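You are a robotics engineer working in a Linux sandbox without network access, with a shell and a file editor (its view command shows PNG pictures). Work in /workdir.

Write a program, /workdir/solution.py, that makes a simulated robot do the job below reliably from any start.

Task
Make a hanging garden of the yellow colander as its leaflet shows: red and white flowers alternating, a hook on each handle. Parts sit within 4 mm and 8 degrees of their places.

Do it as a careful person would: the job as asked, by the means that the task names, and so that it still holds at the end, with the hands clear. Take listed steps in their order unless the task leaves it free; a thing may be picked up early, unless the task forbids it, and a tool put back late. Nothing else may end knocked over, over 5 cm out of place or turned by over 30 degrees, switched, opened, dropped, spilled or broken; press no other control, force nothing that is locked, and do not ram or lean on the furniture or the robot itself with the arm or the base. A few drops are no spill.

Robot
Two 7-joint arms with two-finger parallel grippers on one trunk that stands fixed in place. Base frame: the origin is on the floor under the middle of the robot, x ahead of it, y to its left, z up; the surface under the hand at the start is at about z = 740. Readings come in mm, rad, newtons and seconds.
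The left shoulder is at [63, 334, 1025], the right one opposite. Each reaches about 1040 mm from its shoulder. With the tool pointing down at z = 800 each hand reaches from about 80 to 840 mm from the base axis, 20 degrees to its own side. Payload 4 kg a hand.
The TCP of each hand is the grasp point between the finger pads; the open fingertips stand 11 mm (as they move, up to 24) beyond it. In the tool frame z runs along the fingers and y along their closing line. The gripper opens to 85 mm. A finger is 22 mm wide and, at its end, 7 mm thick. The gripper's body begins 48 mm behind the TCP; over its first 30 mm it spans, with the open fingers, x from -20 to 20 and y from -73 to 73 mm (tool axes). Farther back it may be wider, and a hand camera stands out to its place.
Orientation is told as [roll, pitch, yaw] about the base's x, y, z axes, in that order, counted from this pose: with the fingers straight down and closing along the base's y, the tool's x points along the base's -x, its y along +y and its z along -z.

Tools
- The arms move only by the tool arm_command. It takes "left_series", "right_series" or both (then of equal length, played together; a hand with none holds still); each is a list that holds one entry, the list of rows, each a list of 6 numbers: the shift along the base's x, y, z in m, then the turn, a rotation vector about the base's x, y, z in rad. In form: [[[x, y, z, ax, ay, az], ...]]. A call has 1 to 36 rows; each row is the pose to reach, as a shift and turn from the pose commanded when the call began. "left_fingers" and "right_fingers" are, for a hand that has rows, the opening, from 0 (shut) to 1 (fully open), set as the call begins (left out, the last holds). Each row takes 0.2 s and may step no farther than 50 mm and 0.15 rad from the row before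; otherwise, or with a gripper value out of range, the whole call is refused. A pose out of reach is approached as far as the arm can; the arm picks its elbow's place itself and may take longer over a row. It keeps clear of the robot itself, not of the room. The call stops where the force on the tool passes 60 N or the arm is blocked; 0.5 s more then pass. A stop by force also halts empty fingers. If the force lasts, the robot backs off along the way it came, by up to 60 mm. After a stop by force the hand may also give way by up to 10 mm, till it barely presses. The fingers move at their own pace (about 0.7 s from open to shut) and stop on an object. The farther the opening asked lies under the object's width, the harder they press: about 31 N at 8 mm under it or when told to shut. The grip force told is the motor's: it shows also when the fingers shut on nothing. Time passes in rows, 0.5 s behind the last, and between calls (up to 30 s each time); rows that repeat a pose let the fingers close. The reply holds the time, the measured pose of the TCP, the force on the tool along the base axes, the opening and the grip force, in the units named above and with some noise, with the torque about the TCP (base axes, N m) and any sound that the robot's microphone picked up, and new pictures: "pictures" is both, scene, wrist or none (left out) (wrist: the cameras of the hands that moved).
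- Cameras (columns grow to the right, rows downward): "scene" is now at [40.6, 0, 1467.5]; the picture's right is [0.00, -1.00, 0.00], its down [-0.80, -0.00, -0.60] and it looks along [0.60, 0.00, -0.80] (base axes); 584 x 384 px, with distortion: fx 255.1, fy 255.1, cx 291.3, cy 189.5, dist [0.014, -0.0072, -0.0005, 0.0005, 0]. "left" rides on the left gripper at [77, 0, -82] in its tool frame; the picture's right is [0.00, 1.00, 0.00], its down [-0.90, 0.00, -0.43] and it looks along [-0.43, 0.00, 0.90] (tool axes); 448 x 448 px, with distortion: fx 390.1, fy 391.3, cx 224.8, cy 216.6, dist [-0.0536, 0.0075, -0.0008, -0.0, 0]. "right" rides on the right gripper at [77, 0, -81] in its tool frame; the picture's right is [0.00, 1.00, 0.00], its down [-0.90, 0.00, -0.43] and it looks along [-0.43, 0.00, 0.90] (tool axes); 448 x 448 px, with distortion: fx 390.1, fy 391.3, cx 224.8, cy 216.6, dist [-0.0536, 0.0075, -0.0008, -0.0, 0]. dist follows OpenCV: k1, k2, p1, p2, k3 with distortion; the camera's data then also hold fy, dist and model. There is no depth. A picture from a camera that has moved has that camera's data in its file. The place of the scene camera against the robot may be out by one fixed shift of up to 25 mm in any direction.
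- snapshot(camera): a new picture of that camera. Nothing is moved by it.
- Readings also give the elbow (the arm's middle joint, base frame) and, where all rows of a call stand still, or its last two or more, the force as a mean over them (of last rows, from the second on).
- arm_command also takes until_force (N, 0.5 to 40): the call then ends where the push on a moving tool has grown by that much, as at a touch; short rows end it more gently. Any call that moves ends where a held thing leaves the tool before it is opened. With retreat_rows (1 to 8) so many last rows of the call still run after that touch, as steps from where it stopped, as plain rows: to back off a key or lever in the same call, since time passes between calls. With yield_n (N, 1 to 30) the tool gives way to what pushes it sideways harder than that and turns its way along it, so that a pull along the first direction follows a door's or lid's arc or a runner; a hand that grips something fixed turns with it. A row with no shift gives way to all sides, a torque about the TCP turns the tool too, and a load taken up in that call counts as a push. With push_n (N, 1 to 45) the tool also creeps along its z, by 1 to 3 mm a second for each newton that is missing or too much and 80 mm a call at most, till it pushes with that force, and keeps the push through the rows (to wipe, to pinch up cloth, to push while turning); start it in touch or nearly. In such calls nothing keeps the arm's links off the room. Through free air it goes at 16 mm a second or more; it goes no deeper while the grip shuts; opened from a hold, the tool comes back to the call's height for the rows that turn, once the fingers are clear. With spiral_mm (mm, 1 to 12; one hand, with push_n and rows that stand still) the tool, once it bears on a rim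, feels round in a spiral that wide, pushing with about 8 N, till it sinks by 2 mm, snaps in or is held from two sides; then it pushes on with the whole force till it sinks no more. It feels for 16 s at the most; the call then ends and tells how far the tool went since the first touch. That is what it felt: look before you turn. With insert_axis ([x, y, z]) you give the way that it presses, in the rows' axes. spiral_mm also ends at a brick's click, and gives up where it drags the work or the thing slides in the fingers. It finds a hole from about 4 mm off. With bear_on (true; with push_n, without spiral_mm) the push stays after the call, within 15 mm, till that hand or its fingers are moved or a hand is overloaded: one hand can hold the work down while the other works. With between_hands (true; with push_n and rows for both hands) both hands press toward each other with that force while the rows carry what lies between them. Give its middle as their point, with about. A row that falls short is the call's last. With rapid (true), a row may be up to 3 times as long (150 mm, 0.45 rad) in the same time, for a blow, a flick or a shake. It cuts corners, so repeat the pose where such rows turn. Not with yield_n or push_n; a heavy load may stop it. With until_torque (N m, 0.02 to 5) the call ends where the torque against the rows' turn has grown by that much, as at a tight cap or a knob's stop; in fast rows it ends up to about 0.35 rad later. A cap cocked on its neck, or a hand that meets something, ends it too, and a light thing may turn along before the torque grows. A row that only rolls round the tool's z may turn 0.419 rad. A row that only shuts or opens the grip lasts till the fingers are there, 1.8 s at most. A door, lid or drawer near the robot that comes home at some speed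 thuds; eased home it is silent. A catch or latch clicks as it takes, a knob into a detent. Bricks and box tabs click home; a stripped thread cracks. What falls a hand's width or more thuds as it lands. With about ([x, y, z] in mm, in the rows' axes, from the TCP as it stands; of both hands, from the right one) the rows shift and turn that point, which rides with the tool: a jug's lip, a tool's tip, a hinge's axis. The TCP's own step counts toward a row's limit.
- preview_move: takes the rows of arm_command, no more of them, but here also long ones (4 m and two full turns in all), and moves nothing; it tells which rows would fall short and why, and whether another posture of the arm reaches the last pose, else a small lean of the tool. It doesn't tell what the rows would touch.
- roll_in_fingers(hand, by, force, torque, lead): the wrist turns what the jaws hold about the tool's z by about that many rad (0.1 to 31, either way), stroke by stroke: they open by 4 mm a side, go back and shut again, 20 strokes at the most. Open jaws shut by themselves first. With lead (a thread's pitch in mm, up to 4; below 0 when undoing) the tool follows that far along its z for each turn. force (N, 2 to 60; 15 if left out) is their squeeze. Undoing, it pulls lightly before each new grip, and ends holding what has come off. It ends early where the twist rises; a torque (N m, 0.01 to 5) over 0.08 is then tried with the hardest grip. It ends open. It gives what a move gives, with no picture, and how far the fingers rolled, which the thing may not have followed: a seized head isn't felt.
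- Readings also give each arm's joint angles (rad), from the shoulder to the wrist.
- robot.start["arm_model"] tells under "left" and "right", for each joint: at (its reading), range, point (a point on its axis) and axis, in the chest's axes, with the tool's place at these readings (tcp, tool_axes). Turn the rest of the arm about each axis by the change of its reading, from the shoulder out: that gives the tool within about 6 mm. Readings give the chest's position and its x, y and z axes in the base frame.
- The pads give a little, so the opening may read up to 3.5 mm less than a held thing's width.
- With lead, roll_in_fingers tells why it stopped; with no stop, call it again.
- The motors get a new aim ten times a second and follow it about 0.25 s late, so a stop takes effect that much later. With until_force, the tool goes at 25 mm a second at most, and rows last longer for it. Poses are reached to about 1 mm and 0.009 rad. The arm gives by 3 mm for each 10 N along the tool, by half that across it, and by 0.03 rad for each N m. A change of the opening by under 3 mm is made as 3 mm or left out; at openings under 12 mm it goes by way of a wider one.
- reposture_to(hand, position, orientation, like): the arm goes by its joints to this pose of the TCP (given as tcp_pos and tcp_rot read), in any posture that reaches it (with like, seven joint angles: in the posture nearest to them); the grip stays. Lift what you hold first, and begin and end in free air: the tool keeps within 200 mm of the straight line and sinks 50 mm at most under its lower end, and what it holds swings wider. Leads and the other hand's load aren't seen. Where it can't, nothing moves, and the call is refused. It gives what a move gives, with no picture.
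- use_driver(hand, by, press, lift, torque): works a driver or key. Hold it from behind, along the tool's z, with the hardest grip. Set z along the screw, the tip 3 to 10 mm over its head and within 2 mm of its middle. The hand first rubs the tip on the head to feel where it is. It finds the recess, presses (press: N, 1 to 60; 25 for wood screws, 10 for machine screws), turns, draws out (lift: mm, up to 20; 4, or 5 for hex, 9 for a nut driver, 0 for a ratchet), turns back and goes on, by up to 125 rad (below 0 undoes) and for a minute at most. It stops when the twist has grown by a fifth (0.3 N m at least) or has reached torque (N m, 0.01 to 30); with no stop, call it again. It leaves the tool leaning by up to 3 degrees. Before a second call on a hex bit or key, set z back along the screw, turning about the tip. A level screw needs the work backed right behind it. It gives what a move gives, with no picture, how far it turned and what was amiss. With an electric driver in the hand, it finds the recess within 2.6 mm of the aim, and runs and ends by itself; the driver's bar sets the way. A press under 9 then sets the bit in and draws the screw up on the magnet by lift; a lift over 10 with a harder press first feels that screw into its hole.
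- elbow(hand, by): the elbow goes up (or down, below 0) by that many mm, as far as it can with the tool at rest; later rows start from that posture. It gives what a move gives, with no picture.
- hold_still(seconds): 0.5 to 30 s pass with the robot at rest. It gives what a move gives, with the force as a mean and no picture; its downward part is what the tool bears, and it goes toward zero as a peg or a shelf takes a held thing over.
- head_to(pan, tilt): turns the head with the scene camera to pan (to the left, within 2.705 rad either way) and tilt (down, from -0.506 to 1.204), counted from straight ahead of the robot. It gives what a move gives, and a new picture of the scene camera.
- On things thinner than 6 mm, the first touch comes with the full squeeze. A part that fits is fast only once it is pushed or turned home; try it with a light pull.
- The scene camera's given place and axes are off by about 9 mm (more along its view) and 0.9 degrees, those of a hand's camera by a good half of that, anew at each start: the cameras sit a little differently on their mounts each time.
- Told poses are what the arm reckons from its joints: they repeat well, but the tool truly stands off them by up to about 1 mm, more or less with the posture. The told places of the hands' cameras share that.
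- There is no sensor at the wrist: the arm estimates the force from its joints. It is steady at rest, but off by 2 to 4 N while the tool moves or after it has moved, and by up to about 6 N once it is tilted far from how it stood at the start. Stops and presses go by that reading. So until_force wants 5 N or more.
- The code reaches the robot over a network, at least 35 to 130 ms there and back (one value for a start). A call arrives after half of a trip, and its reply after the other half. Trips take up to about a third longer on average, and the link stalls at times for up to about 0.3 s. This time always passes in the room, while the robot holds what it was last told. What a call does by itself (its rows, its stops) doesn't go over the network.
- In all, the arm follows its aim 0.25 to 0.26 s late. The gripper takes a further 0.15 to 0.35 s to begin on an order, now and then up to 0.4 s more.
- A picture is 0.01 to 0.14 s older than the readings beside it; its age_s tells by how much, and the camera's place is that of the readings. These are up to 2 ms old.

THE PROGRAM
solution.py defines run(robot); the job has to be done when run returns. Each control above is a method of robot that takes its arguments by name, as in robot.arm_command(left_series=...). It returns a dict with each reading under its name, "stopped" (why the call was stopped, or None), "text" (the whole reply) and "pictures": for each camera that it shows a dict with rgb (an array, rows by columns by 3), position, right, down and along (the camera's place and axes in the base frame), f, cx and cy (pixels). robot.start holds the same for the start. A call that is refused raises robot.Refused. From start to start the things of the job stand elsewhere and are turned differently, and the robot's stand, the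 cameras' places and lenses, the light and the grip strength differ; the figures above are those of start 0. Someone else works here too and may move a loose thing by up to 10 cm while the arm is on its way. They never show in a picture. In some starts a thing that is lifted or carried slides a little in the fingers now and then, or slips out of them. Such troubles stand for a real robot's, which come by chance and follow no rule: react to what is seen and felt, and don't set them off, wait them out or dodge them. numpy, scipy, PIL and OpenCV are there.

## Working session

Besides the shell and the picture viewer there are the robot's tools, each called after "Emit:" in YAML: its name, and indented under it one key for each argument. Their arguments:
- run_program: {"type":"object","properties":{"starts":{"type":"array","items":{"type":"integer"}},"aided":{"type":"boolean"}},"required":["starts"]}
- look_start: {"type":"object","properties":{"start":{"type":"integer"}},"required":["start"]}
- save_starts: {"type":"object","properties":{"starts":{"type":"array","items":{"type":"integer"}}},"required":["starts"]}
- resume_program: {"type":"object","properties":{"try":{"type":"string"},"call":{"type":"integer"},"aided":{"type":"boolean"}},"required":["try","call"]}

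Start 0 reads:
time_s: 0.0
left_tcp_pos: [360.1, 108.3, 1144.1]
left_tcp_rot: [0.0, 0.0, 0.0]
left_contact_force: [0.0, 0.0, 0.0]
left_moment: [0.0, 0.0, 0.0]
left_opening: 85.1
left_gripper_force: 0.0
left_joint angles: [0.592, 0.143, -0.049, 1.389, 0.007, 1.609, 2.501]
left_elbow: [111.9, 301.0, 1440.9]
right_tcp_pos: [415.6, -196.6, 1110.8]
right_tcp_rot: [0.0, 0.0, 0.0]
right_contact_force: [0.0, 0.0, 0.0]
right_moment: [0.0, 0.0, 0.0]
right_opening: 85.1
right_gripper_force: 0.2
right_joint angles: [-0.506, 0.375, -1.255, 1.452, 0.356, 1.567, 2.414]
right_elbow: [185.1, -411.0, 1419.0]
chest position: [-0.2, 0.0, 1024.8]
chest axes: [[1.0, 0.0004, 0.0], [-0.0004, 1.0, 0.0], [0.0, 0.0, 1.0]]
head pan, tilt: [0.0, 0.929]
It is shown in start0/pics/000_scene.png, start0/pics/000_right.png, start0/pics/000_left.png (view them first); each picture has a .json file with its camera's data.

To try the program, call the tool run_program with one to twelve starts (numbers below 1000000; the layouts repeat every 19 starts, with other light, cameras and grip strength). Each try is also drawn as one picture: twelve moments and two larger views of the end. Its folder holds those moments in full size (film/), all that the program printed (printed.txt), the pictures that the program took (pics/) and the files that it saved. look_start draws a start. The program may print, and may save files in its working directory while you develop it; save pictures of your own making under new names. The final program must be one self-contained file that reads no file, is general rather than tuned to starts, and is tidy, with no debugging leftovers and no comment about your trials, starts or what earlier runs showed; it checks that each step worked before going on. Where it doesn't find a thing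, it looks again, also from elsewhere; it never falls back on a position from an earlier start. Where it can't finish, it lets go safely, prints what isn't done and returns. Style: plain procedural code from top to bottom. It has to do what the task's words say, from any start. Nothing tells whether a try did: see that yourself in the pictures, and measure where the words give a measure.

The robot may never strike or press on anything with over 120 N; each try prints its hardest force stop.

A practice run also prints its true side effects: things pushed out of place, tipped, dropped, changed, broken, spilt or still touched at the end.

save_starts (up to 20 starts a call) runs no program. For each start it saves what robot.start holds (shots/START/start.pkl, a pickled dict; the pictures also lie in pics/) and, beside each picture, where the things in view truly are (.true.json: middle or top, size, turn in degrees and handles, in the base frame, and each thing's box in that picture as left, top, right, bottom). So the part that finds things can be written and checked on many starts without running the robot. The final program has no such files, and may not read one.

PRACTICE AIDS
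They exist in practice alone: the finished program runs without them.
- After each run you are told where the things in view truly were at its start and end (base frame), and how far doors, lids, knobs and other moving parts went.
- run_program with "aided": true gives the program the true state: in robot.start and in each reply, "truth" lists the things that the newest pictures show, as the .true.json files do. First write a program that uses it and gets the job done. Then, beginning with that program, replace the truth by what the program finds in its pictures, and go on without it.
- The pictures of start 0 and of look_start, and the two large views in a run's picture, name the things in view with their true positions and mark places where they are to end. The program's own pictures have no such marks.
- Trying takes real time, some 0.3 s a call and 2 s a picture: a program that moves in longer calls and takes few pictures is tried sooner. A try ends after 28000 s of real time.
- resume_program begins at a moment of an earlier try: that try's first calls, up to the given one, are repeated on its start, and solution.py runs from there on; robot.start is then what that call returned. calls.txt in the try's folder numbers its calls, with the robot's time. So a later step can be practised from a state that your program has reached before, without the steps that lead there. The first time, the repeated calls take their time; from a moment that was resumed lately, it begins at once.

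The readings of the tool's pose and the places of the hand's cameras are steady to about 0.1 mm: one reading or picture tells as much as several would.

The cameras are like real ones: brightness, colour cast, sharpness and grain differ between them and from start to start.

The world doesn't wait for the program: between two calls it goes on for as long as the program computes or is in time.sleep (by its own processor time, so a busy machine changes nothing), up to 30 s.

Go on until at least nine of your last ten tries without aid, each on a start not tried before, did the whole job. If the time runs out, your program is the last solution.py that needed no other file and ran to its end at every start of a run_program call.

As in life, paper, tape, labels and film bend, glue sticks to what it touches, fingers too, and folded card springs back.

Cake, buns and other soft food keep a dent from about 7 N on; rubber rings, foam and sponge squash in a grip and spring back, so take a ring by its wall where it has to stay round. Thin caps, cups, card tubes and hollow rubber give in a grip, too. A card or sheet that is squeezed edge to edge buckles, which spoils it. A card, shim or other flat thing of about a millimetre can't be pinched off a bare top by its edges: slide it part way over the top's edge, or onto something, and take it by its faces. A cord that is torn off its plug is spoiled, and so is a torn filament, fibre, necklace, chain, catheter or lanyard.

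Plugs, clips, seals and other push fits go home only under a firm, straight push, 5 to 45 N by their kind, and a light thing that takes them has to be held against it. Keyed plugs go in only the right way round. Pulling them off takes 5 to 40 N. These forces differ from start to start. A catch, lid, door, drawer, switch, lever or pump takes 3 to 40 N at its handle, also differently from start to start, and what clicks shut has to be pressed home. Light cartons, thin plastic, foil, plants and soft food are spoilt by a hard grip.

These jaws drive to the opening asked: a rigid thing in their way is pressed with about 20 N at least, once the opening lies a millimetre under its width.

```bash
cd /workdir; ls -laR . | head -50; cat start0/pics/*.json; nproc; free -g; python3 -V
```

```text
.:
total 16
drwxr-xr-x  4 agent agent 4096 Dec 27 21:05 .
drwxr-xr-x 22 root  root  4096 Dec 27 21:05 ..
drwxr-xr-x  2 agent agent 4096 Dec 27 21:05 pics
drwxr-xr-x  3 agent agent 4096 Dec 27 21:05 start0

./pics:
total 8
drwxr-xr-x 2 agent agent 4096 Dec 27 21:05 .
drwxr-xr-x 4 agent agent 4096 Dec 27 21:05 ..

./start0:
total 12
drwxr-xr-x 3 agent agent 4096 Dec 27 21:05 .
drwxr-xr-x 4 agent agent 4096 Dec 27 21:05 ..
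drwxr-xr-x 2 agent agent 4096 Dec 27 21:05 pics

./start0/pics:
total 880
drwxr-xr-x 2 agent agent   4096 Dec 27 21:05 .
drwxr-xr-x 3 agent agent   4096 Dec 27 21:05 ..
-rw-r--r-- 1 agent agent    270 Jan  1  1970 000_left.json
-rw-r--r-- 1 agent agent 262154 Jan  1  1970 000_left.png
-rw-r--r-- 1 agent agent    272 Jan  1  1970 000_right.json
-rw-r--r-- 1 agent agent 311830 Jan  1  1970 000_right.png
-rw-r--r-- 1 agent agent    268 Jan  1  1970 000_scene.json
-rw-r--r-- 1 agent agent 297815 Jan  1  1970 000_scene.png
{"position": [283.7, 108.4, 1225.4], "right": [-0.0001, 1.0, 0.0001], "down": [0.9027, 0.0001, 0.4302], "along": [0.4302, 0.0001, -0.9027], "f": 390.1, "cx": 224.8, "cy": 216.6, "fy": 391.3, "dist": [-0.0536, 0.0075, -0.0008, -0.0, 0], "model": "radial", "age_s": 0.024}{"position": [339.0, -196.4, 1193.0], "right": [-0.0004, 1.0, 0.0012], "down": [0.9027, -0.0002, 0.4301], "along": [0.4301, 0.0013, -0.9027], "f": 390.1, "cx": 224.8, "cy": 216.6, "fy": 391.3, "dist": [-0.0536, 0.0075, -0.0008, -0.0, 0], "model": "radial", "age_s": 0.041}{"position": [40.6, 0.0, 1467.5], "right": [0.0005, -1.0, 0.0], "down": [-0.8004, -0.0004, -0.5994], "along": [0.5994, 0.0003, -0.8004], "f": 255.1, "cx": 291.3, "cy": 189.5, "fy": 255.1, "dist": [0.014, -0.0072, -0.0005, 0.0005, 0], "model": "radial", "age_s": 0.037}2
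               total        used        free      shared  buff/cache   available
Mem:               3           0           3           0           0           3
Swap:              0           0           0
Python 3.13.15
```

View /workdir/start0/pics/000_scene.png

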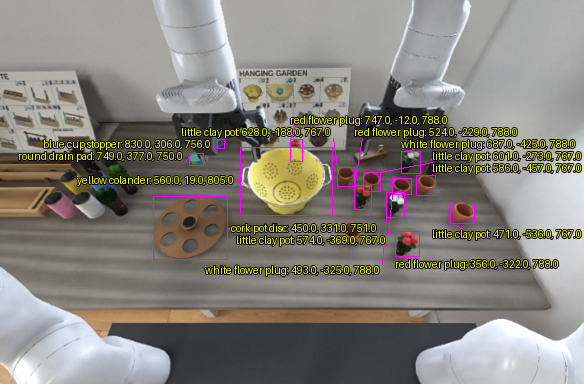

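View /workdir/start0/pics/000_right.png

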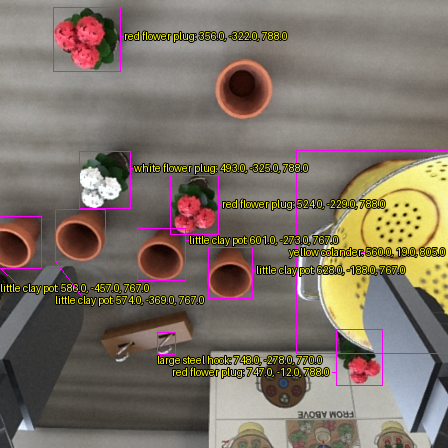

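View /workdir/start0/pics/000_left.png

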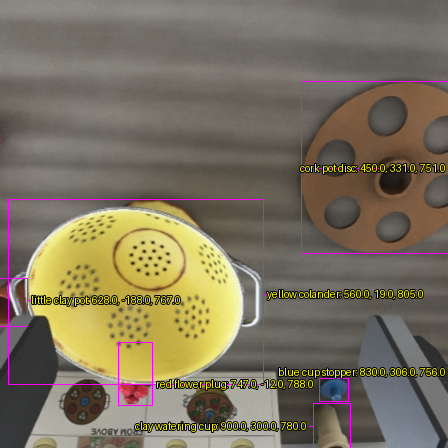

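Emit:
save_starts:
  starts: [0,1,2,3,4,5,6,7,8,9,10,11,12,13,14,15,16,17,18]

```text
shots/0: start.pkl, pics/000_scene.true.json, pics/000_right.true.json, pics/000_left.true.json
shots/1: start.pkl, pics/000_scene.true.json, pics/000_right.true.json, pics/000_left.true.json
shots/2: start.pkl, pics/000_scene.true.json, pics/000_right.true.json, pics/000_left.true.json
shots/3: start.pkl, pics/000_scene.true.json, pics/000_right.true.json, pics/000_left.true.json
shots/4: start.pkl, pics/000_scene.true.json, pics/000_right.true.json, pics/000_left.true.json
shots/5: start.pkl, pics/000_scene.true.json, pics/000_right.true.json, pics/000_left.true.json
shots/6: start.pkl, pics/000_scene.true.json, pics/000_right.true.json, pics/000_left.true.json
shots/7: start.pkl, pics/000_scene.true.json, pics/000_right.true.json, pics/000_left.true.json
shots/8: start.pkl, pics/000_scene.true.json, pics/000_right.true.json, pics/000_left.true.json
shots/9: start.pkl, pics/000_scene.true.json, pics/000_right.true.json, pics/000_left.true.json
shots/10: start.pkl, pics/000_scene.true.json, pics/000_right.true.json, pics/000_left.true.json
shots/11: start.pkl, pics/000_scene.true.json, pics/000_right.true.json, pics/000_left.true.json
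shots/12: start.pkl, pics/000_scene.true.json, pics/000_right.true.json, pics/000_left.true.json
shots/13: start.pkl, pics/000_scene.true.json, pics/000_right.true.json, pics/000_left.true.json
shots/14: start.pkl, pics/000_scene.true.json, pics/000_right.true.json, pics/000_left.true.json
shots/15: start.pkl, pics/000_scene.true.json, pics/000_right.true.json, pics/000_left.true.json
shots/16: start.pkl, pics/000_scene.true.json, pics/000_right.true.json, pics/000_left.true.json
shots/17: start.pkl, pics/000_scene.true.json, pics/000_right.true.json, pics/000_left.true.json
shots/18: start.pkl, pics/000_scene.true.json, pics/000_right.true.json, pics/000_left.true.json
```

```bash
cd /workdir; ls -R shots/0; cat shots/0/pics/000_scene.true.json; echo; cat shots/0/pics/000_right.true.json; echo;  cat shots/0/pics/000_left.true.json; python3 -c "
import pickle
d=pickle.load(open('shots/0/start.pkl','rb'))
for k,v in d.items():
    if k=='pictures':
        for c,p in v.items(): print(c,{a:(b if a!='rgb' else b.shape) for a,b in p.items()})
    else: print(k,v)
"; pip list 2>/dev/null
```

```text
shots/0:
pics
start.pkl

shots/0/pics:
000_left.json
000_left.png
000_left.true.json
000_right.json
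000_right.png
000_right.true.json
000_scene.json
000_scene.png
000_scene.true.json
{"time_s": 0.0, "things": [{"name": "yellow colander", "centre": [560.0, 19.0, 805.0], "size": [286.0, 243.0, 131.0], "yaw": -88.0, "tilt": 0, "foot_top_z": [740.0, 871.0], "box": [240, 147, 332, 215]}, {"name": "blue cup stopper", "centre": [830.0, 306.0, 756.0], "size": [46.0, 46.0, 33.0], "yaw": 171.0, "tilt": 0, "foot_top_z": [740.0, 773.0], "box": [217, 139, 224, 148]}, {"name": "cork pot disc", "centre": [450.0, 331.0, 751.0], "size": [229.0, 229.0, 22.0], "yaw": 163.0, "tilt": 0, "foot_top_z": [740.0, 762.0], "box": [153, 196, 227, 259]}, {"name": "clay watering cup", "centre": [900.0, 300.0, 780.0], "size": [50.0, 48.0, 80.0], "yaw": 84.0, "tilt": 0, "foot_top_z": [740.0, 820.0]}, {"name": "round drain pad", "centre": [749.0, 377.0, 750.0], "size": [54.0, 54.0, 20.0], "yaw": -85.0, "tilt": 0, "foot_top_z": [740.0, 760.0], "box": [189, 153, 203, 165]}, {"name": "white flower plug", "centre": [687.0, -425.0, 788.0], "size": [48.0, 48.0, 96.0], "yaw": -122.0, "tilt": 0, "foot_top_z": [740.0, 836.0], "box": [401, 151, 420, 173]}, {"name": "red flower plug", "centre": [356.0, -322.0, 788.0], "size": [48.0, 48.0, 96.0], "yaw": -10.0, "tilt": 0, "foot_top_z": [740.0, 836.0], "box": [395, 231, 419, 256]}, {"name": "little clay pot", "centre": [471.0, -536.0, 767.0], "size": [56.0, 53.0, 54.0], "yaw": -153.0, "tilt": 0, "foot_top_z": [740.0, 794.0], "box": [450, 203, 474, 223]}, {"name": "white flower plug", "centre": [493.0, -325.0, 788.0], "size": [48.0, 48.0, 96.0], "yaw": -171.0, "tilt": 0, "foot_top_z": [740.0, 836.0], "box": [386, 192, 404, 217]}, {"name": "little clay pot", "centre": [586.0, -457.0, 767.0], "size": [56.0, 53.0, 54.0], "yaw": 167.0, "tilt": 0, "foot_top_z": [740.0, 794.0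], "box": [416, 175, 435, 195]}, {"name": "red flower plug", "centre": [524.0, -229.0, 788.0], "size": [48.0, 48.0, 96.0], "yaw": -61.0, "tilt": 0, "foot_top_z": [740.0, 836.0], "box": [354, 185, 371, 209]}, {"name": "little clay pot", "centre": [601.0, -273.0, 767.0], "size": [56.0, 53.0, 54.0], "yaw": -90.0, "tilt": 0, "foot_top_z": [740.0, 794.0], "box": [363, 172, 380, 191]}, {"name": "large steel hook", "centre": [748.0, -278.0, 770.0], "size": [24.0, 4.0, 54.0], "yaw": -72.0, "tilt": 3, "foot_top_z": [743.0, 797.0]}, {"name": "little clay pot", "centre": [628.0, -188.0, 767.0], "size": [56.0, 53.0, 54.0], "yaw": 120.0, "tilt": 0, "foot_top_z": [740.0, 794.0], "box": [337, 167, 354, 186]}, {"name": "red flower plug", "centre": [747.0, -12.0, 788.0], "size": [48.0, 48.0, 96.0], "yaw": 85.0, "tilt": 0, "foot_top_z": [740.0, 836.0], "box": [290, 139, 302, 161]}, {"name": "little clay pot", "centre": [574.0, -369.0, 767.0], "size": [56.0, 53.0, 54.0], "yaw": 85.0, "tilt": 0, "foot_top_z": [740.0, 794.0], "box": [392, 178, 411, 194]}]}
{"time_s": 0.0, "things": [{"name": "yellow colander", "centre": [560.0, 19.0, 805.0], "size": [286.0, 243.0, 131.0], "yaw": -88.0, "tilt": 0, "foot_top_z": [740.0, 871.0], "box": [296, 150, 460, 353]}, {"name": "blue cup stopper", "centre": [830.0, 306.0, 756.0], "size": [46.0, 46.0, 33.0], "yaw": 171.0, "tilt": 0, "foot_top_z": [740.0, 773.0]}, {"name": "cork pot disc", "centre": [450.0, 331.0, 751.0], "size": [229.0, 229.0, 22.0], "yaw": 163.0, "tilt": 0, "foot_top_z": [740.0, 762.0]}, {"name": "clay watering cup", "centre": [900.0, 300.0, 780.0], "size": [50.0, 48.0, 80.0], "yaw": 84.0, "tilt": 0, "foot_top_z": [740.0, 820.0]}, {"name": "round drain pad", "centre": [749.0, 377.0, 750.0], "size": [54.0, 54.0, 20.0], "yaw": -85.0, "tilt":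 0, "foot_top_z": [740.0, 760.0]}, {"name": "white flower plug", "centre": [687.0, -425.0, 788.0], "size": [48.0, 48.0, 96.0], "yaw": -122.0, "tilt": 0, "foot_top_z": [740.0, 836.0]}, {"name": "red flower plug", "centre": [356.0, -322.0, 788.0], "size": [48.0, 48.0, 96.0], "yaw": -10.0, "tilt": 0, "foot_top_z": [740.0, 836.0], "box": [53, 7, 120, 71]}, {"name": "little clay pot", "centre": [471.0, -536.0, 767.0], "size": [56.0, 53.0, 54.0], "yaw": -153.0, "tilt": 0, "foot_top_z": [740.0, 794.0]}, {"name": "white flower plug", "centre": [493.0, -325.0, 788.0], "size": [48.0, 48.0, 96.0], "yaw": -171.0, "tilt": 0, "foot_top_z": [740.0, 836.0], "box": [79, 151, 130, 208]}, {"name": "little clay pot", "centre": [586.0, -457.0, 767.0], "size": [56.0, 53.0, 54.0], "yaw": 167.0, "tilt": 0, "foot_top_z": [740.0, 794.0], "box": [-11, 216, 41, 268]}, {"name": "red flower plug", "centre": [524.0, -229.0, 788.0], "size": [48.0, 48.0, 96.0], "yaw": -61.0, "tilt": 0, "foot_top_z": [740.0, 836.0], "box": [170, 175, 218, 234]}, {"name": "little clay pot", "centre": [601.0, -273.0, 767.0], "size": [56.0, 53.0, 54.0], "yaw": -90.0, "tilt": 0, "foot_top_z": [740.0, 794.0], "box": [137, 228, 185, 280]}, {"name": "large steel hook", "centre": [748.0, -278.0, 770.0], "size": [24.0, 4.0, 54.0], "yaw": -72.0, "tilt": 3, "foot_top_z": [743.0, 797.0], "box": [157, 332, 175, 354]}, {"name": "little clay pot", "centre": [628.0, -188.0, 767.0], "size": [56.0, 53.0, 54.0], "yaw": 120.0, "tilt": 0, "foot_top_z": [740.0, 794.0], "box": [208, 247, 252, 298]}, {"name": "red flower plug", "centre": [747.0, -12.0, 788.0], "size": [48.0, 48.0, 96.0], "yaw": 85.0, "tilt": 0, "foot_top_z": [740.0, 836.0], "box": [336, 329, 382, 385]}, {"name": "little clay pot", "centre": [574.0, -369.0, 767.0], "size": [56.0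, 53.0, 54.0], "yaw": 85.0, "tilt": 0, "foot_top_z": [740.0, 794.0], "box": [55, 209, 105, 261]}]}
{"time_s": 0.0, "things": [{"name": "yellow colander", "centre": [560.0, 19.0, 805.0], "size": [286.0, 243.0, 131.0], "yaw": -88.0, "tilt": 0, "foot_top_z": [740.0, 871.0], "box": [8, 199, 263, 384]}, {"name": "blue cup stopper", "centre": [830.0, 306.0, 756.0], "size": [46.0, 46.0, 33.0], "yaw": 171.0, "tilt": 0, "foot_top_z": [740.0, 773.0], "box": [319, 378, 348, 401]}, {"name": "cork pot disc", "centre": [450.0, 331.0, 751.0], "size": [229.0, 229.0, 22.0], "yaw": 163.0, "tilt": 0, "foot_top_z": [740.0, 762.0], "box": [301, 81, 461, 253]}, {"name": "clay watering cup", "centre": [900.0, 300.0, 780.0], "size": [50.0, 48.0, 80.0], "yaw": 84.0, "tilt": 0, "foot_top_z": [740.0, 820.0], "box": [313, 403, 350, 452]}, {"name": "round drain pad", "centre": [749.0, 377.0, 750.0], "size": [54.0, 54.0, 20.0], "yaw": -85.0, "tilt": 0, "foot_top_z": [740.0, 760.0]}, {"name": "white flower plug", "centre": [687.0, -425.0, 788.0], "size": [48.0, 48.0, 96.0], "yaw": -122.0, "tilt": 0, "foot_top_z": [740.0, 836.0]}, {"name": "red flower plug", "centre": [356.0, -322.0, 788.0], "size": [48.0, 48.0, 96.0], "yaw": -10.0, "tilt": 0, "foot_top_z": [740.0, 836.0]}, {"name": "little clay pot", "centre": [471.0, -536.0, 767.0], "size": [56.0, 53.0, 54.0], "yaw": -153.0, "tilt": 0, "foot_top_z": [740.0, 794.0]}, {"name": "white flower plug", "centre": [493.0, -325.0, 788.0], "size": [48.0, 48.0, 96.0], "yaw": -171.0, "tilt": 0, "foot_top_z": [740.0, 836.0]}, {"name": "little clay pot", "centre": [586.0, -457.0, 767.0], "size": [56.0, 53.0, 54.0], "yaw": 167.0, "tilt": 0, "foot_top_z": [740.0, 794.0]}, {"name": "red flower plug", "centre": [524.0, -229.0, 788.0], "size": [48.0, 48.0, 96.0], "yaw":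 -61.0, "tilt": 0, "foot_top_z": [740.0, 836.0]}, {"name": "little clay pot", "centre": [601.0, -273.0, 767.0], "size": [56.0, 53.0, 54.0], "yaw": -90.0, "tilt": 0, "foot_top_z": [740.0, 794.0]}, {"name": "large steel hook", "centre": [748.0, -278.0, 770.0], "size": [24.0, 4.0, 54.0], "yaw": -72.0, "tilt": 3, "foot_top_z": [743.0, 797.0]}, {"name": "little clay pot", "centre": [628.0, -188.0, 767.0], "size": [56.0, 53.0, 54.0], "yaw": 120.0, "tilt": 0, "foot_top_z": [740.0, 794.0], "box": [-11, 278, 27, 326]}, {"name": "red flower plug", "centre": [747.0, -12.0, 788.0], "size": [48.0, 48.0, 96.0], "yaw": 85.0, "tilt": 0, "foot_top_z": [740.0, 836.0], "box": [118, 342, 152, 405]}, {"name": "little clay pot", "centre": [574.0, -369.0, 767.0], "size": [56.0, 53.0, 54.0], "yaw": 85.0, "tilt": 0, "foot_top_z": [740.0, 794.0]}]}stopped None
text time_s: 0.0
left_tcp_pos: [360.1, 108.3, 1144.1]
left_tcp_rot: [0.0, 0.0, 0.0]
left_contact_force: [0.0, 0.0, 0.0]
left_moment: [0.0, 0.0, 0.0]
left_opening: 85.1
left_gripper_force: 0.0
left_joint angles: [0.592, 0.143, -0.049, 1.389, 0.007, 1.609, 2.501]
left_elbow: [111.9, 301.0, 1440.9]
right_tcp_pos: [415.6, -196.6, 1110.8]
right_tcp_rot: [0.0, 0.0, 0.0]
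right_contact_force: [0.0, 0.0, 0.0]
right_moment: [0.0, 0.0, 0.0]
right_opening: 85.1
right_gripper_force: 0.2
right_joint angles: [-0.506, 0.375, -1.255, 1.452, 0.356, 1.567, 2.414]
right_elbow: [185.1, -411.0, 1419.0]
chest position: [-0.2, 0.0, 1024.8]
chest axes: [[1.0, 0.0004, 0.0], [-0.0004, 1.0, 0.0], [0.0, 0.0, 1.0]]
head pan, tilt: [0.0, 0.929]
time_s 0.0
left_tcp_pos [360.1, 108.3, 1144.1]
left_tcp_rot [0.0, 0.0, 0.0]
left_contact_force [0.0, 0.0, 0.0]
left_moment [0.0, 0.0, 0.0]
left_opening 85.1
left_gripper_force 0.0
left_joint angles [0.592, 0.143, -0.049, 1.389, 0.007, 1.609, 2.501]
left_elbow [111.9, 301.0, 1440.9]
right_tcp_pos [415.6, -196.6, 1110.8]
right_tcp_rot [0.0, 0.0, 0.0]
right_contact_force [0.0, 0.0, 0.0]
right_moment [0.0, 0.0, 0.0]
right_opening 85.1
right_gripper_force 0.2
right_joint angles [-0.506, 0.375, -1.255, 1.452, 0.356, 1.567, 2.414]
right_elbow [185.1, -411.0, 1419.0]
chest position [-0.2, 0.0, 1024.8]
chest axes [[1.0, 0.0004, 0.0], [-0.0004, 1.0, 0.0], [0.0, 0.0, 1.0]]
head pan, tilt [0.0, 0.929]
scene {'position': array([  40.6,    0. , 1467.5]), 'right': array([ 5.e-04, -1.e+00,  0.e+00]), 'down': array([-8.004e-01, -4.000e-04, -5.994e-01]), 'along': array([ 5.994e-01,  3.000e-04, -8.004e-01]), 'f': 255.1, 'cx': 291.3, 'cy': 189.5, 'fy': 255.1, 'dist': array([ 0.014 , -0.0072, -0.0005,  0.0005,  0.    ]), 'model': 'radial', 'age_s': 0.037, 'rgb': (384, 584, 3)}
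right {'position': array([ 339. , -196.4, 1193. ]), 'right': array([-4.0e-04,  1.0e+00,  1.2e-03]), 'down': array([ 9.027e-01, -2.000e-04,  4.301e-01]), 'along': array([ 0.4301,  0.0013, -0.9027]), 'f': 390.1, 'cx': 224.8, 'cy': 216.6, 'fy': 391.3, 'dist': array([-0.0536,  0.0075, -0.0008, -0.    ,  0.    ]), 'model': 'radial', 'age_s': 0.041, 'rgb': (448, 448, 3)}
left {'position': array([ 283.7,  108.4, 1225.4]), 'right': array([-1.e-04,  1.e+00,  1.e-04]), 'down': array([9.027e-01, 1.000e-04, 4.302e-01]), 'along': array([ 4.302e-01,  1.000e-04, -9.027e-01]), 'f': 390.1, 'cx': 224.8, 'cy': 216.6, 'fy': 391.3, 'dist': array([-0.0536,  0.0075, -0.0008, -0.    ,  0.    ]), 'model': 'radial', 'age_s': 0.024, 'rgb': (448, 448, 3)}
arm_model {'left': {'at': [0.59236, 0.14242, -0.04852, 1.38946, 0.00663, 1.60919, 2.50106], 'range': [[-3.05433, 3.05433], [-2.19911, 2.19911], [-3.05433, 3.05433], [0.03491, 2.53073], [-3.05433, 3.05433], [-2.04204, 2.04204], [-3.05433, 3.05433]], 'point': [[60.0, 330.0, -128.4], [63.0, 334.5, 0.0], [91.3, 323.1, 208.3], [112.3, 301.3, 416.5], [275.5, 171.8, 424.8], [360.3, 108.4, 428.9], [360.3, 108.2, 261.5]], 'axis': [[0.0, 0.0, -1.0], [0.5583, 0.8297, 0.0], [0.1177, -0.0792, 0.9899], [0.5975, 0.8019, -0.0069], [0.8014, -0.5968, 0.0392], [0.5973, 0.8021, -0.0002], [0.0005, -0.0006, -1.0]], 'slides': [False, False, False, False, False, False, False], 'tcp': [360.4, 108.1, 119.4], 'tool_axes': [[-1.0, -0.0004, -0.0005], [-0.0004, 1.0, -0.0006], [0.0005, -0.0006, -1.0]]}, 'right': {'at': [-0.50684, 0.3749, -1.25524, 1.45159, 0.35552, 1.56818, 2.41449], 'range': [[-3.05433, 3.05433], [-2.19911, 2.19911], [-3.05433, 3.05433], [0.03491, 2.53073], [-3.05433, 3.05433], [-2.04204, 2.04204], [-3.05433, 3.05433]], 'point': [[60.0, -330.0, -128.4], [57.4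, -334.7, 0.0], [121.7, -377.7, 195.8], [185.1, -410.6, 393.7], [336.8, -267.6, 395.5], [415.8, -197.0, 395.3], [415.7, -196.8, 227.8]], 'axis': [[0.0, 0.0, 1.0], [0.4854, 0.8743, 0.0], [-0.3202, 0.1778, -0.9305], [-0.6227, 0.7008, 0.3481], [-0.747, -0.6649, 0.0022], [-0.6649, 0.747, 0.0], [-0.0003, -0.0003, 1.0]], 'slides': [False, False, False, False, False, False, False], 'tcp': [415.8, -196.8, 85.8], 'tool_axes': [[-1.0, -0.0003, -0.0003], [-0.0003, 1.0, 0.0003], [0.0003, 0.0003, -1.0]]}}
```

```bash
cd /workdir; cat > mont.py <<'E'
import sys,cv2,numpy as np
def montage(ims,cols,scale=1,labels=None):
    ims=[cv2.resize(i,None,fx=scale,fy=scale,interpolation=cv2.INTER_CUBIC if scale>1 else cv2.INTER_AREA) if scale!=1 else i.copy() for i in ims]
    h=max(i.shape[0] for i in ims);w=max(i.shape[1] for i in ims)
    rows=(len(ims)+cols-1)//cols
    M=np.zeros((rows*h,cols*w,3),np.uint8)
    for k,i in enumerate(ims):
        if labels: cv2.putText(i,str(labels[k]),(4,16),0,0.55,(0,255,255),2)
        M[k//cols*h:k//cols*h+i.shape[0],k%cols*w:k%cols*w+i.shape[1]]=i
    return M
if __name__=='__main__':
    out=sys.argv[1];cols=int(sys.argv[2]);sc=float(sys.argv[3]);fs=sys.argv[4:]
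    cv2.imwrite(out,montage([cv2.imread(f) for f in fs],cols,sc,[f.split('/')[-1][:-4] for f in fs]))
E
mkdir -p v; python3 -c "
from mont import *
import pickle
ims=[pickle.load(open(f'shots/{i}/start.pkl','rb'))['pictures']['scene']['rgb'][:,:,::-1].copy() for i in range(19)]
cv2.imwrite('v/a.png',montage(ims[:9],3,1,list(range(9))))
cv2.imwrite('v/b.png',montage(ims[9:],3,1,list(range(9,19))))
"; python3 -c "
import numpy,scipy,cv2,PIL;print(numpy.__version__,scipy.__version__,cv2.__version__,PIL.__version__)
import importlib
for m in ['matplotlib','sklearn','torch','skimage','numba','mujoco']:
    print(m, importlib.util.find_spec(m) is not None)
"
```

```text
2.3.5 1.16.1 4.12.0 12.3.0
matplotlib False
sklearn False
torch False
skimage False
numba False
mujoco True
```

View /workdir/v/a.png

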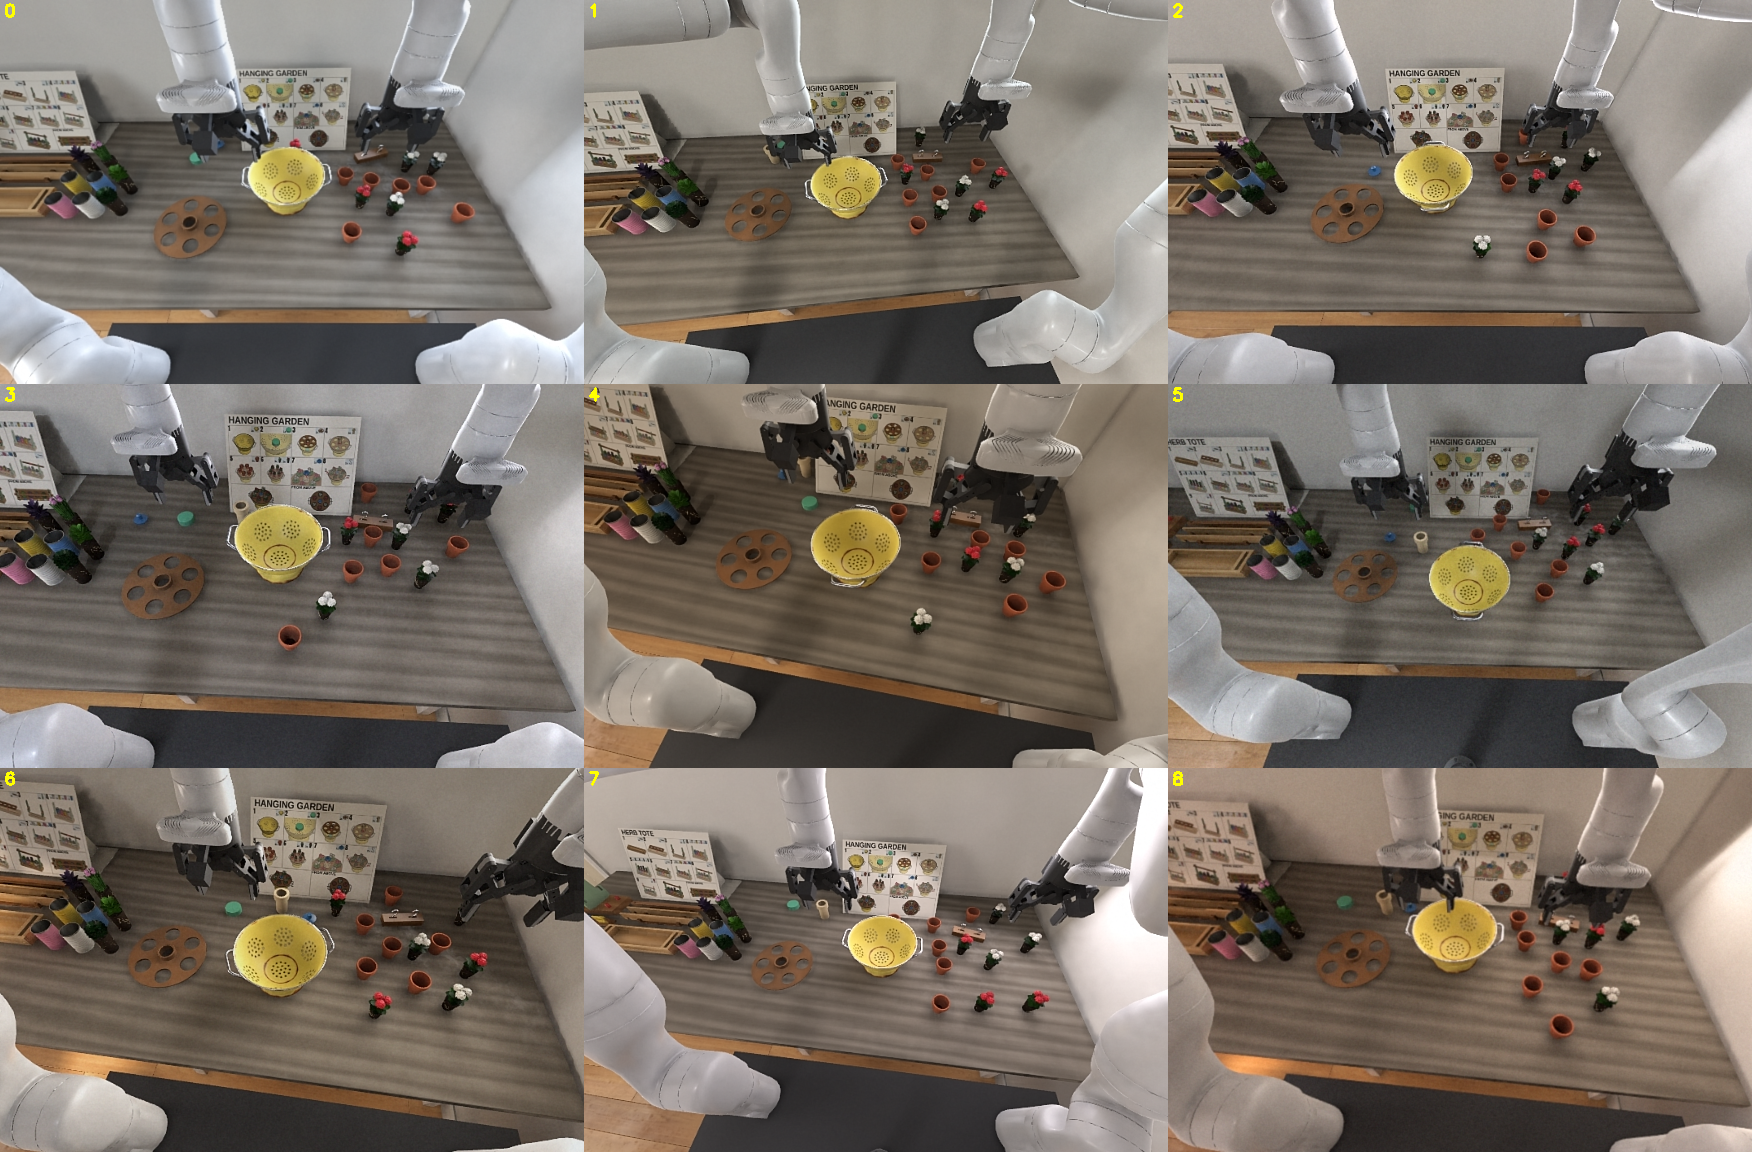

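View /workdir/v/b.png

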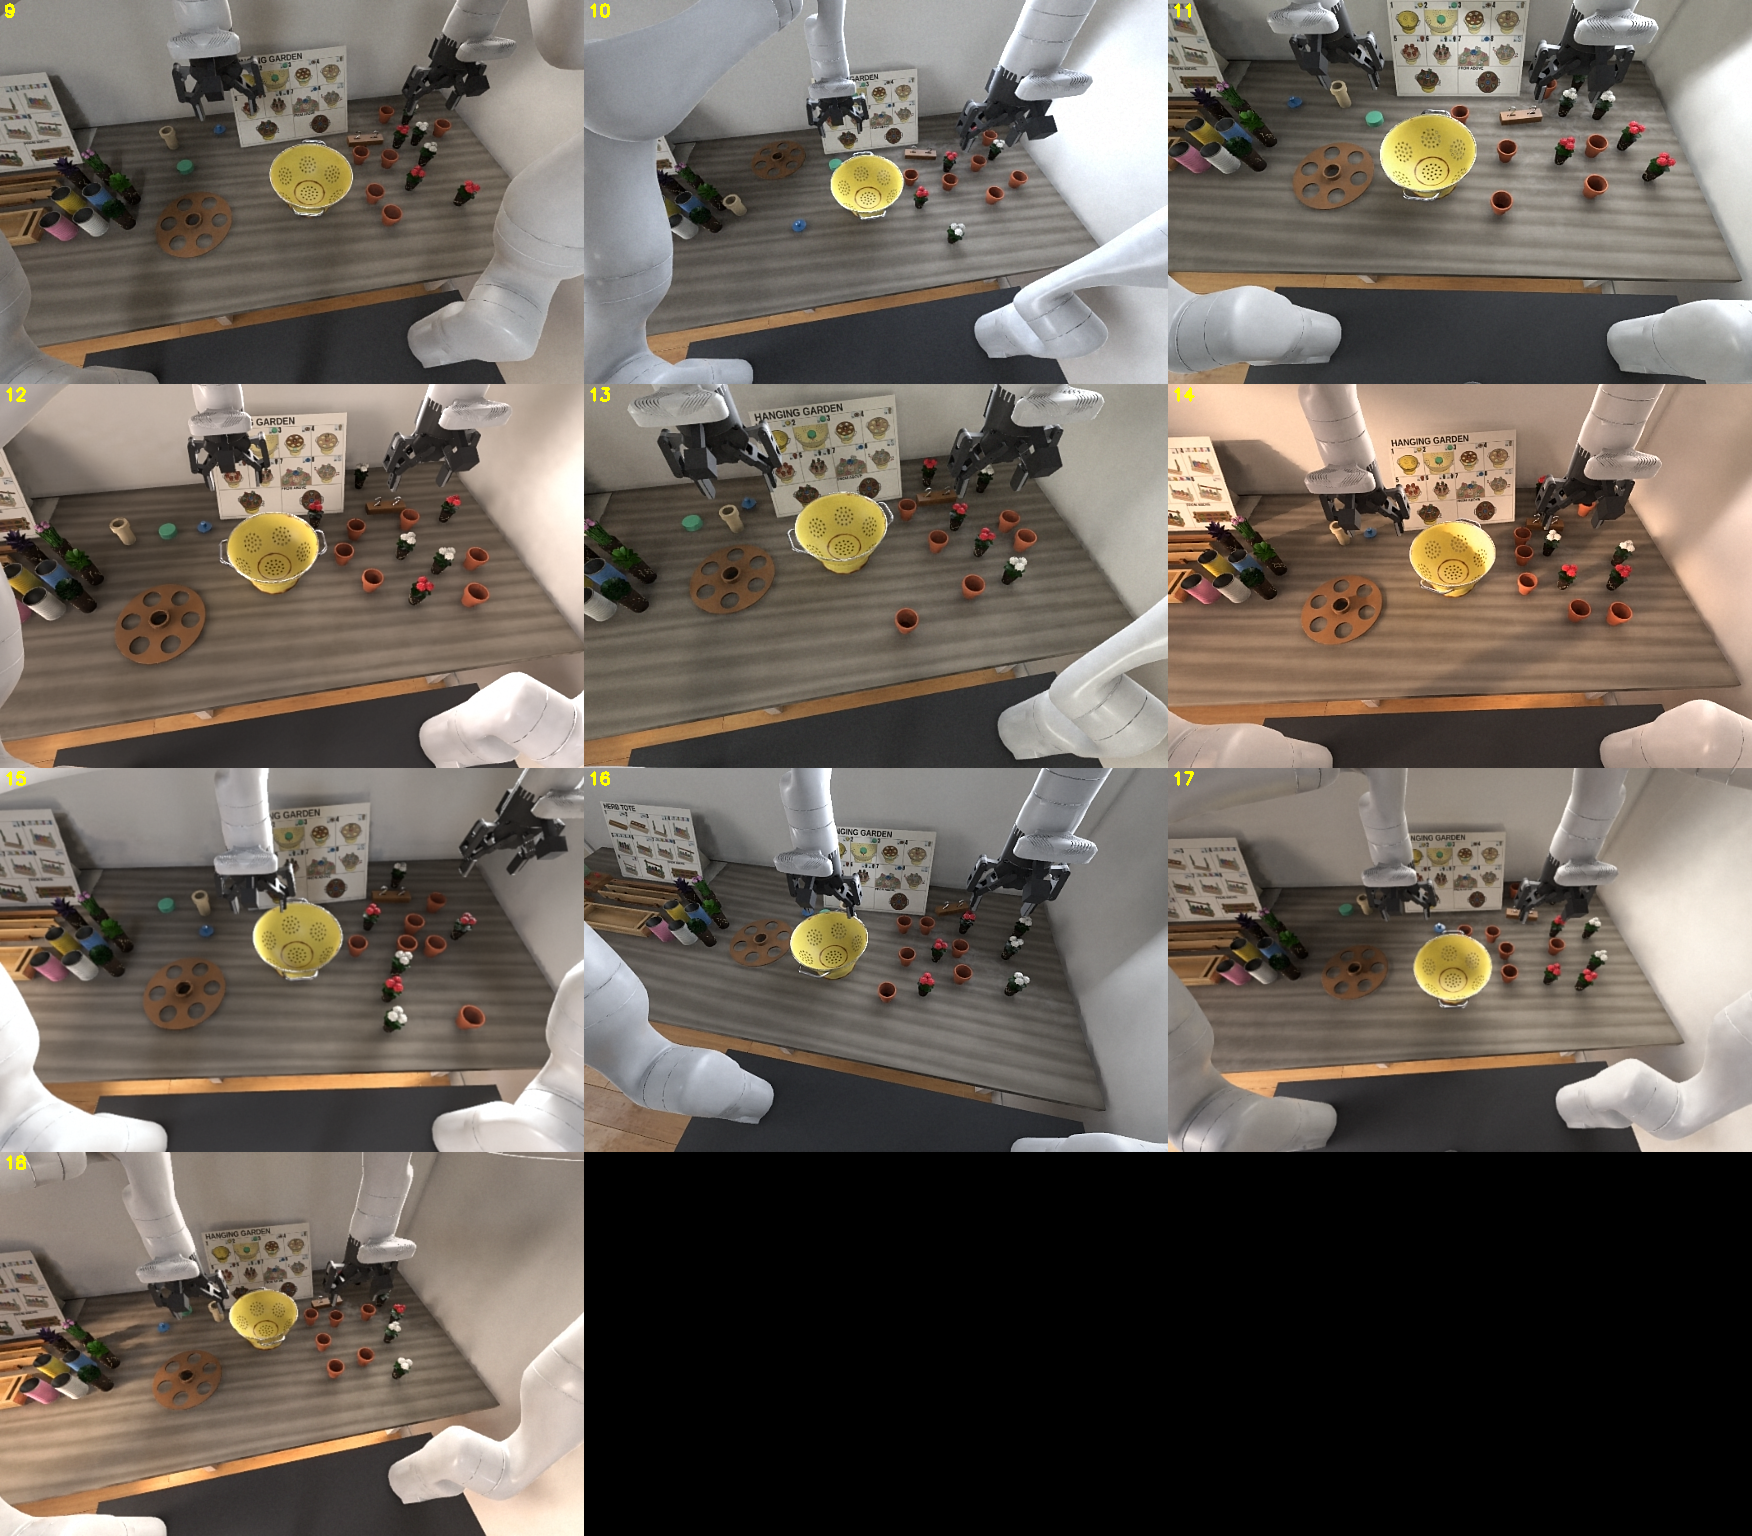

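Emit:
look_start:
  start: 1

```text
time_s: 0.0
left_tcp_pos: [446.9, 106.3, 1060.1]
left_tcp_rot: [0.0, 0.0, -0.002]
left_contact_force: [0.0, 0.0, 0.0]
left_moment: [0.0, 0.0, 0.0]
left_opening: 85.3
left_gripper_force: 0.1
left_joint angles: [0.204, 0.372, -0.469, 1.396, 0.168, 1.414, 2.47]
left_elbow: [208.0, 305.0, 1418.0]
right_tcp_pos: [463.1, -284.3, 1099.6]
right_tcp_rot: [0.002, -0.002, 0.0]
right_contact_force: [0.0, 0.0, 0.0]
right_moment: [0.0, 0.0, 0.0]
right_opening: 85.3
right_gripper_force: 0.1
right_joint angles: [-0.682, 0.476, -1.283, 1.407, 0.456, 1.585, 2.583]
right_elbow: [200.1, -456.1, 1401.0]
chest position: [0.1, -0.1, 1024.7]
chest axes: [[1.0, 0.0004, 0.0], [-0.0004, 1.0, 0.0], [0.0, 0.0, 1.0]]
head pan, tilt: [-0.091, 0.883]
pictures: runs/002_start1/pics/000_scene.png, runs/002_start1/pics/000_right.png, runs/002_start1/pics/000_left.png
```

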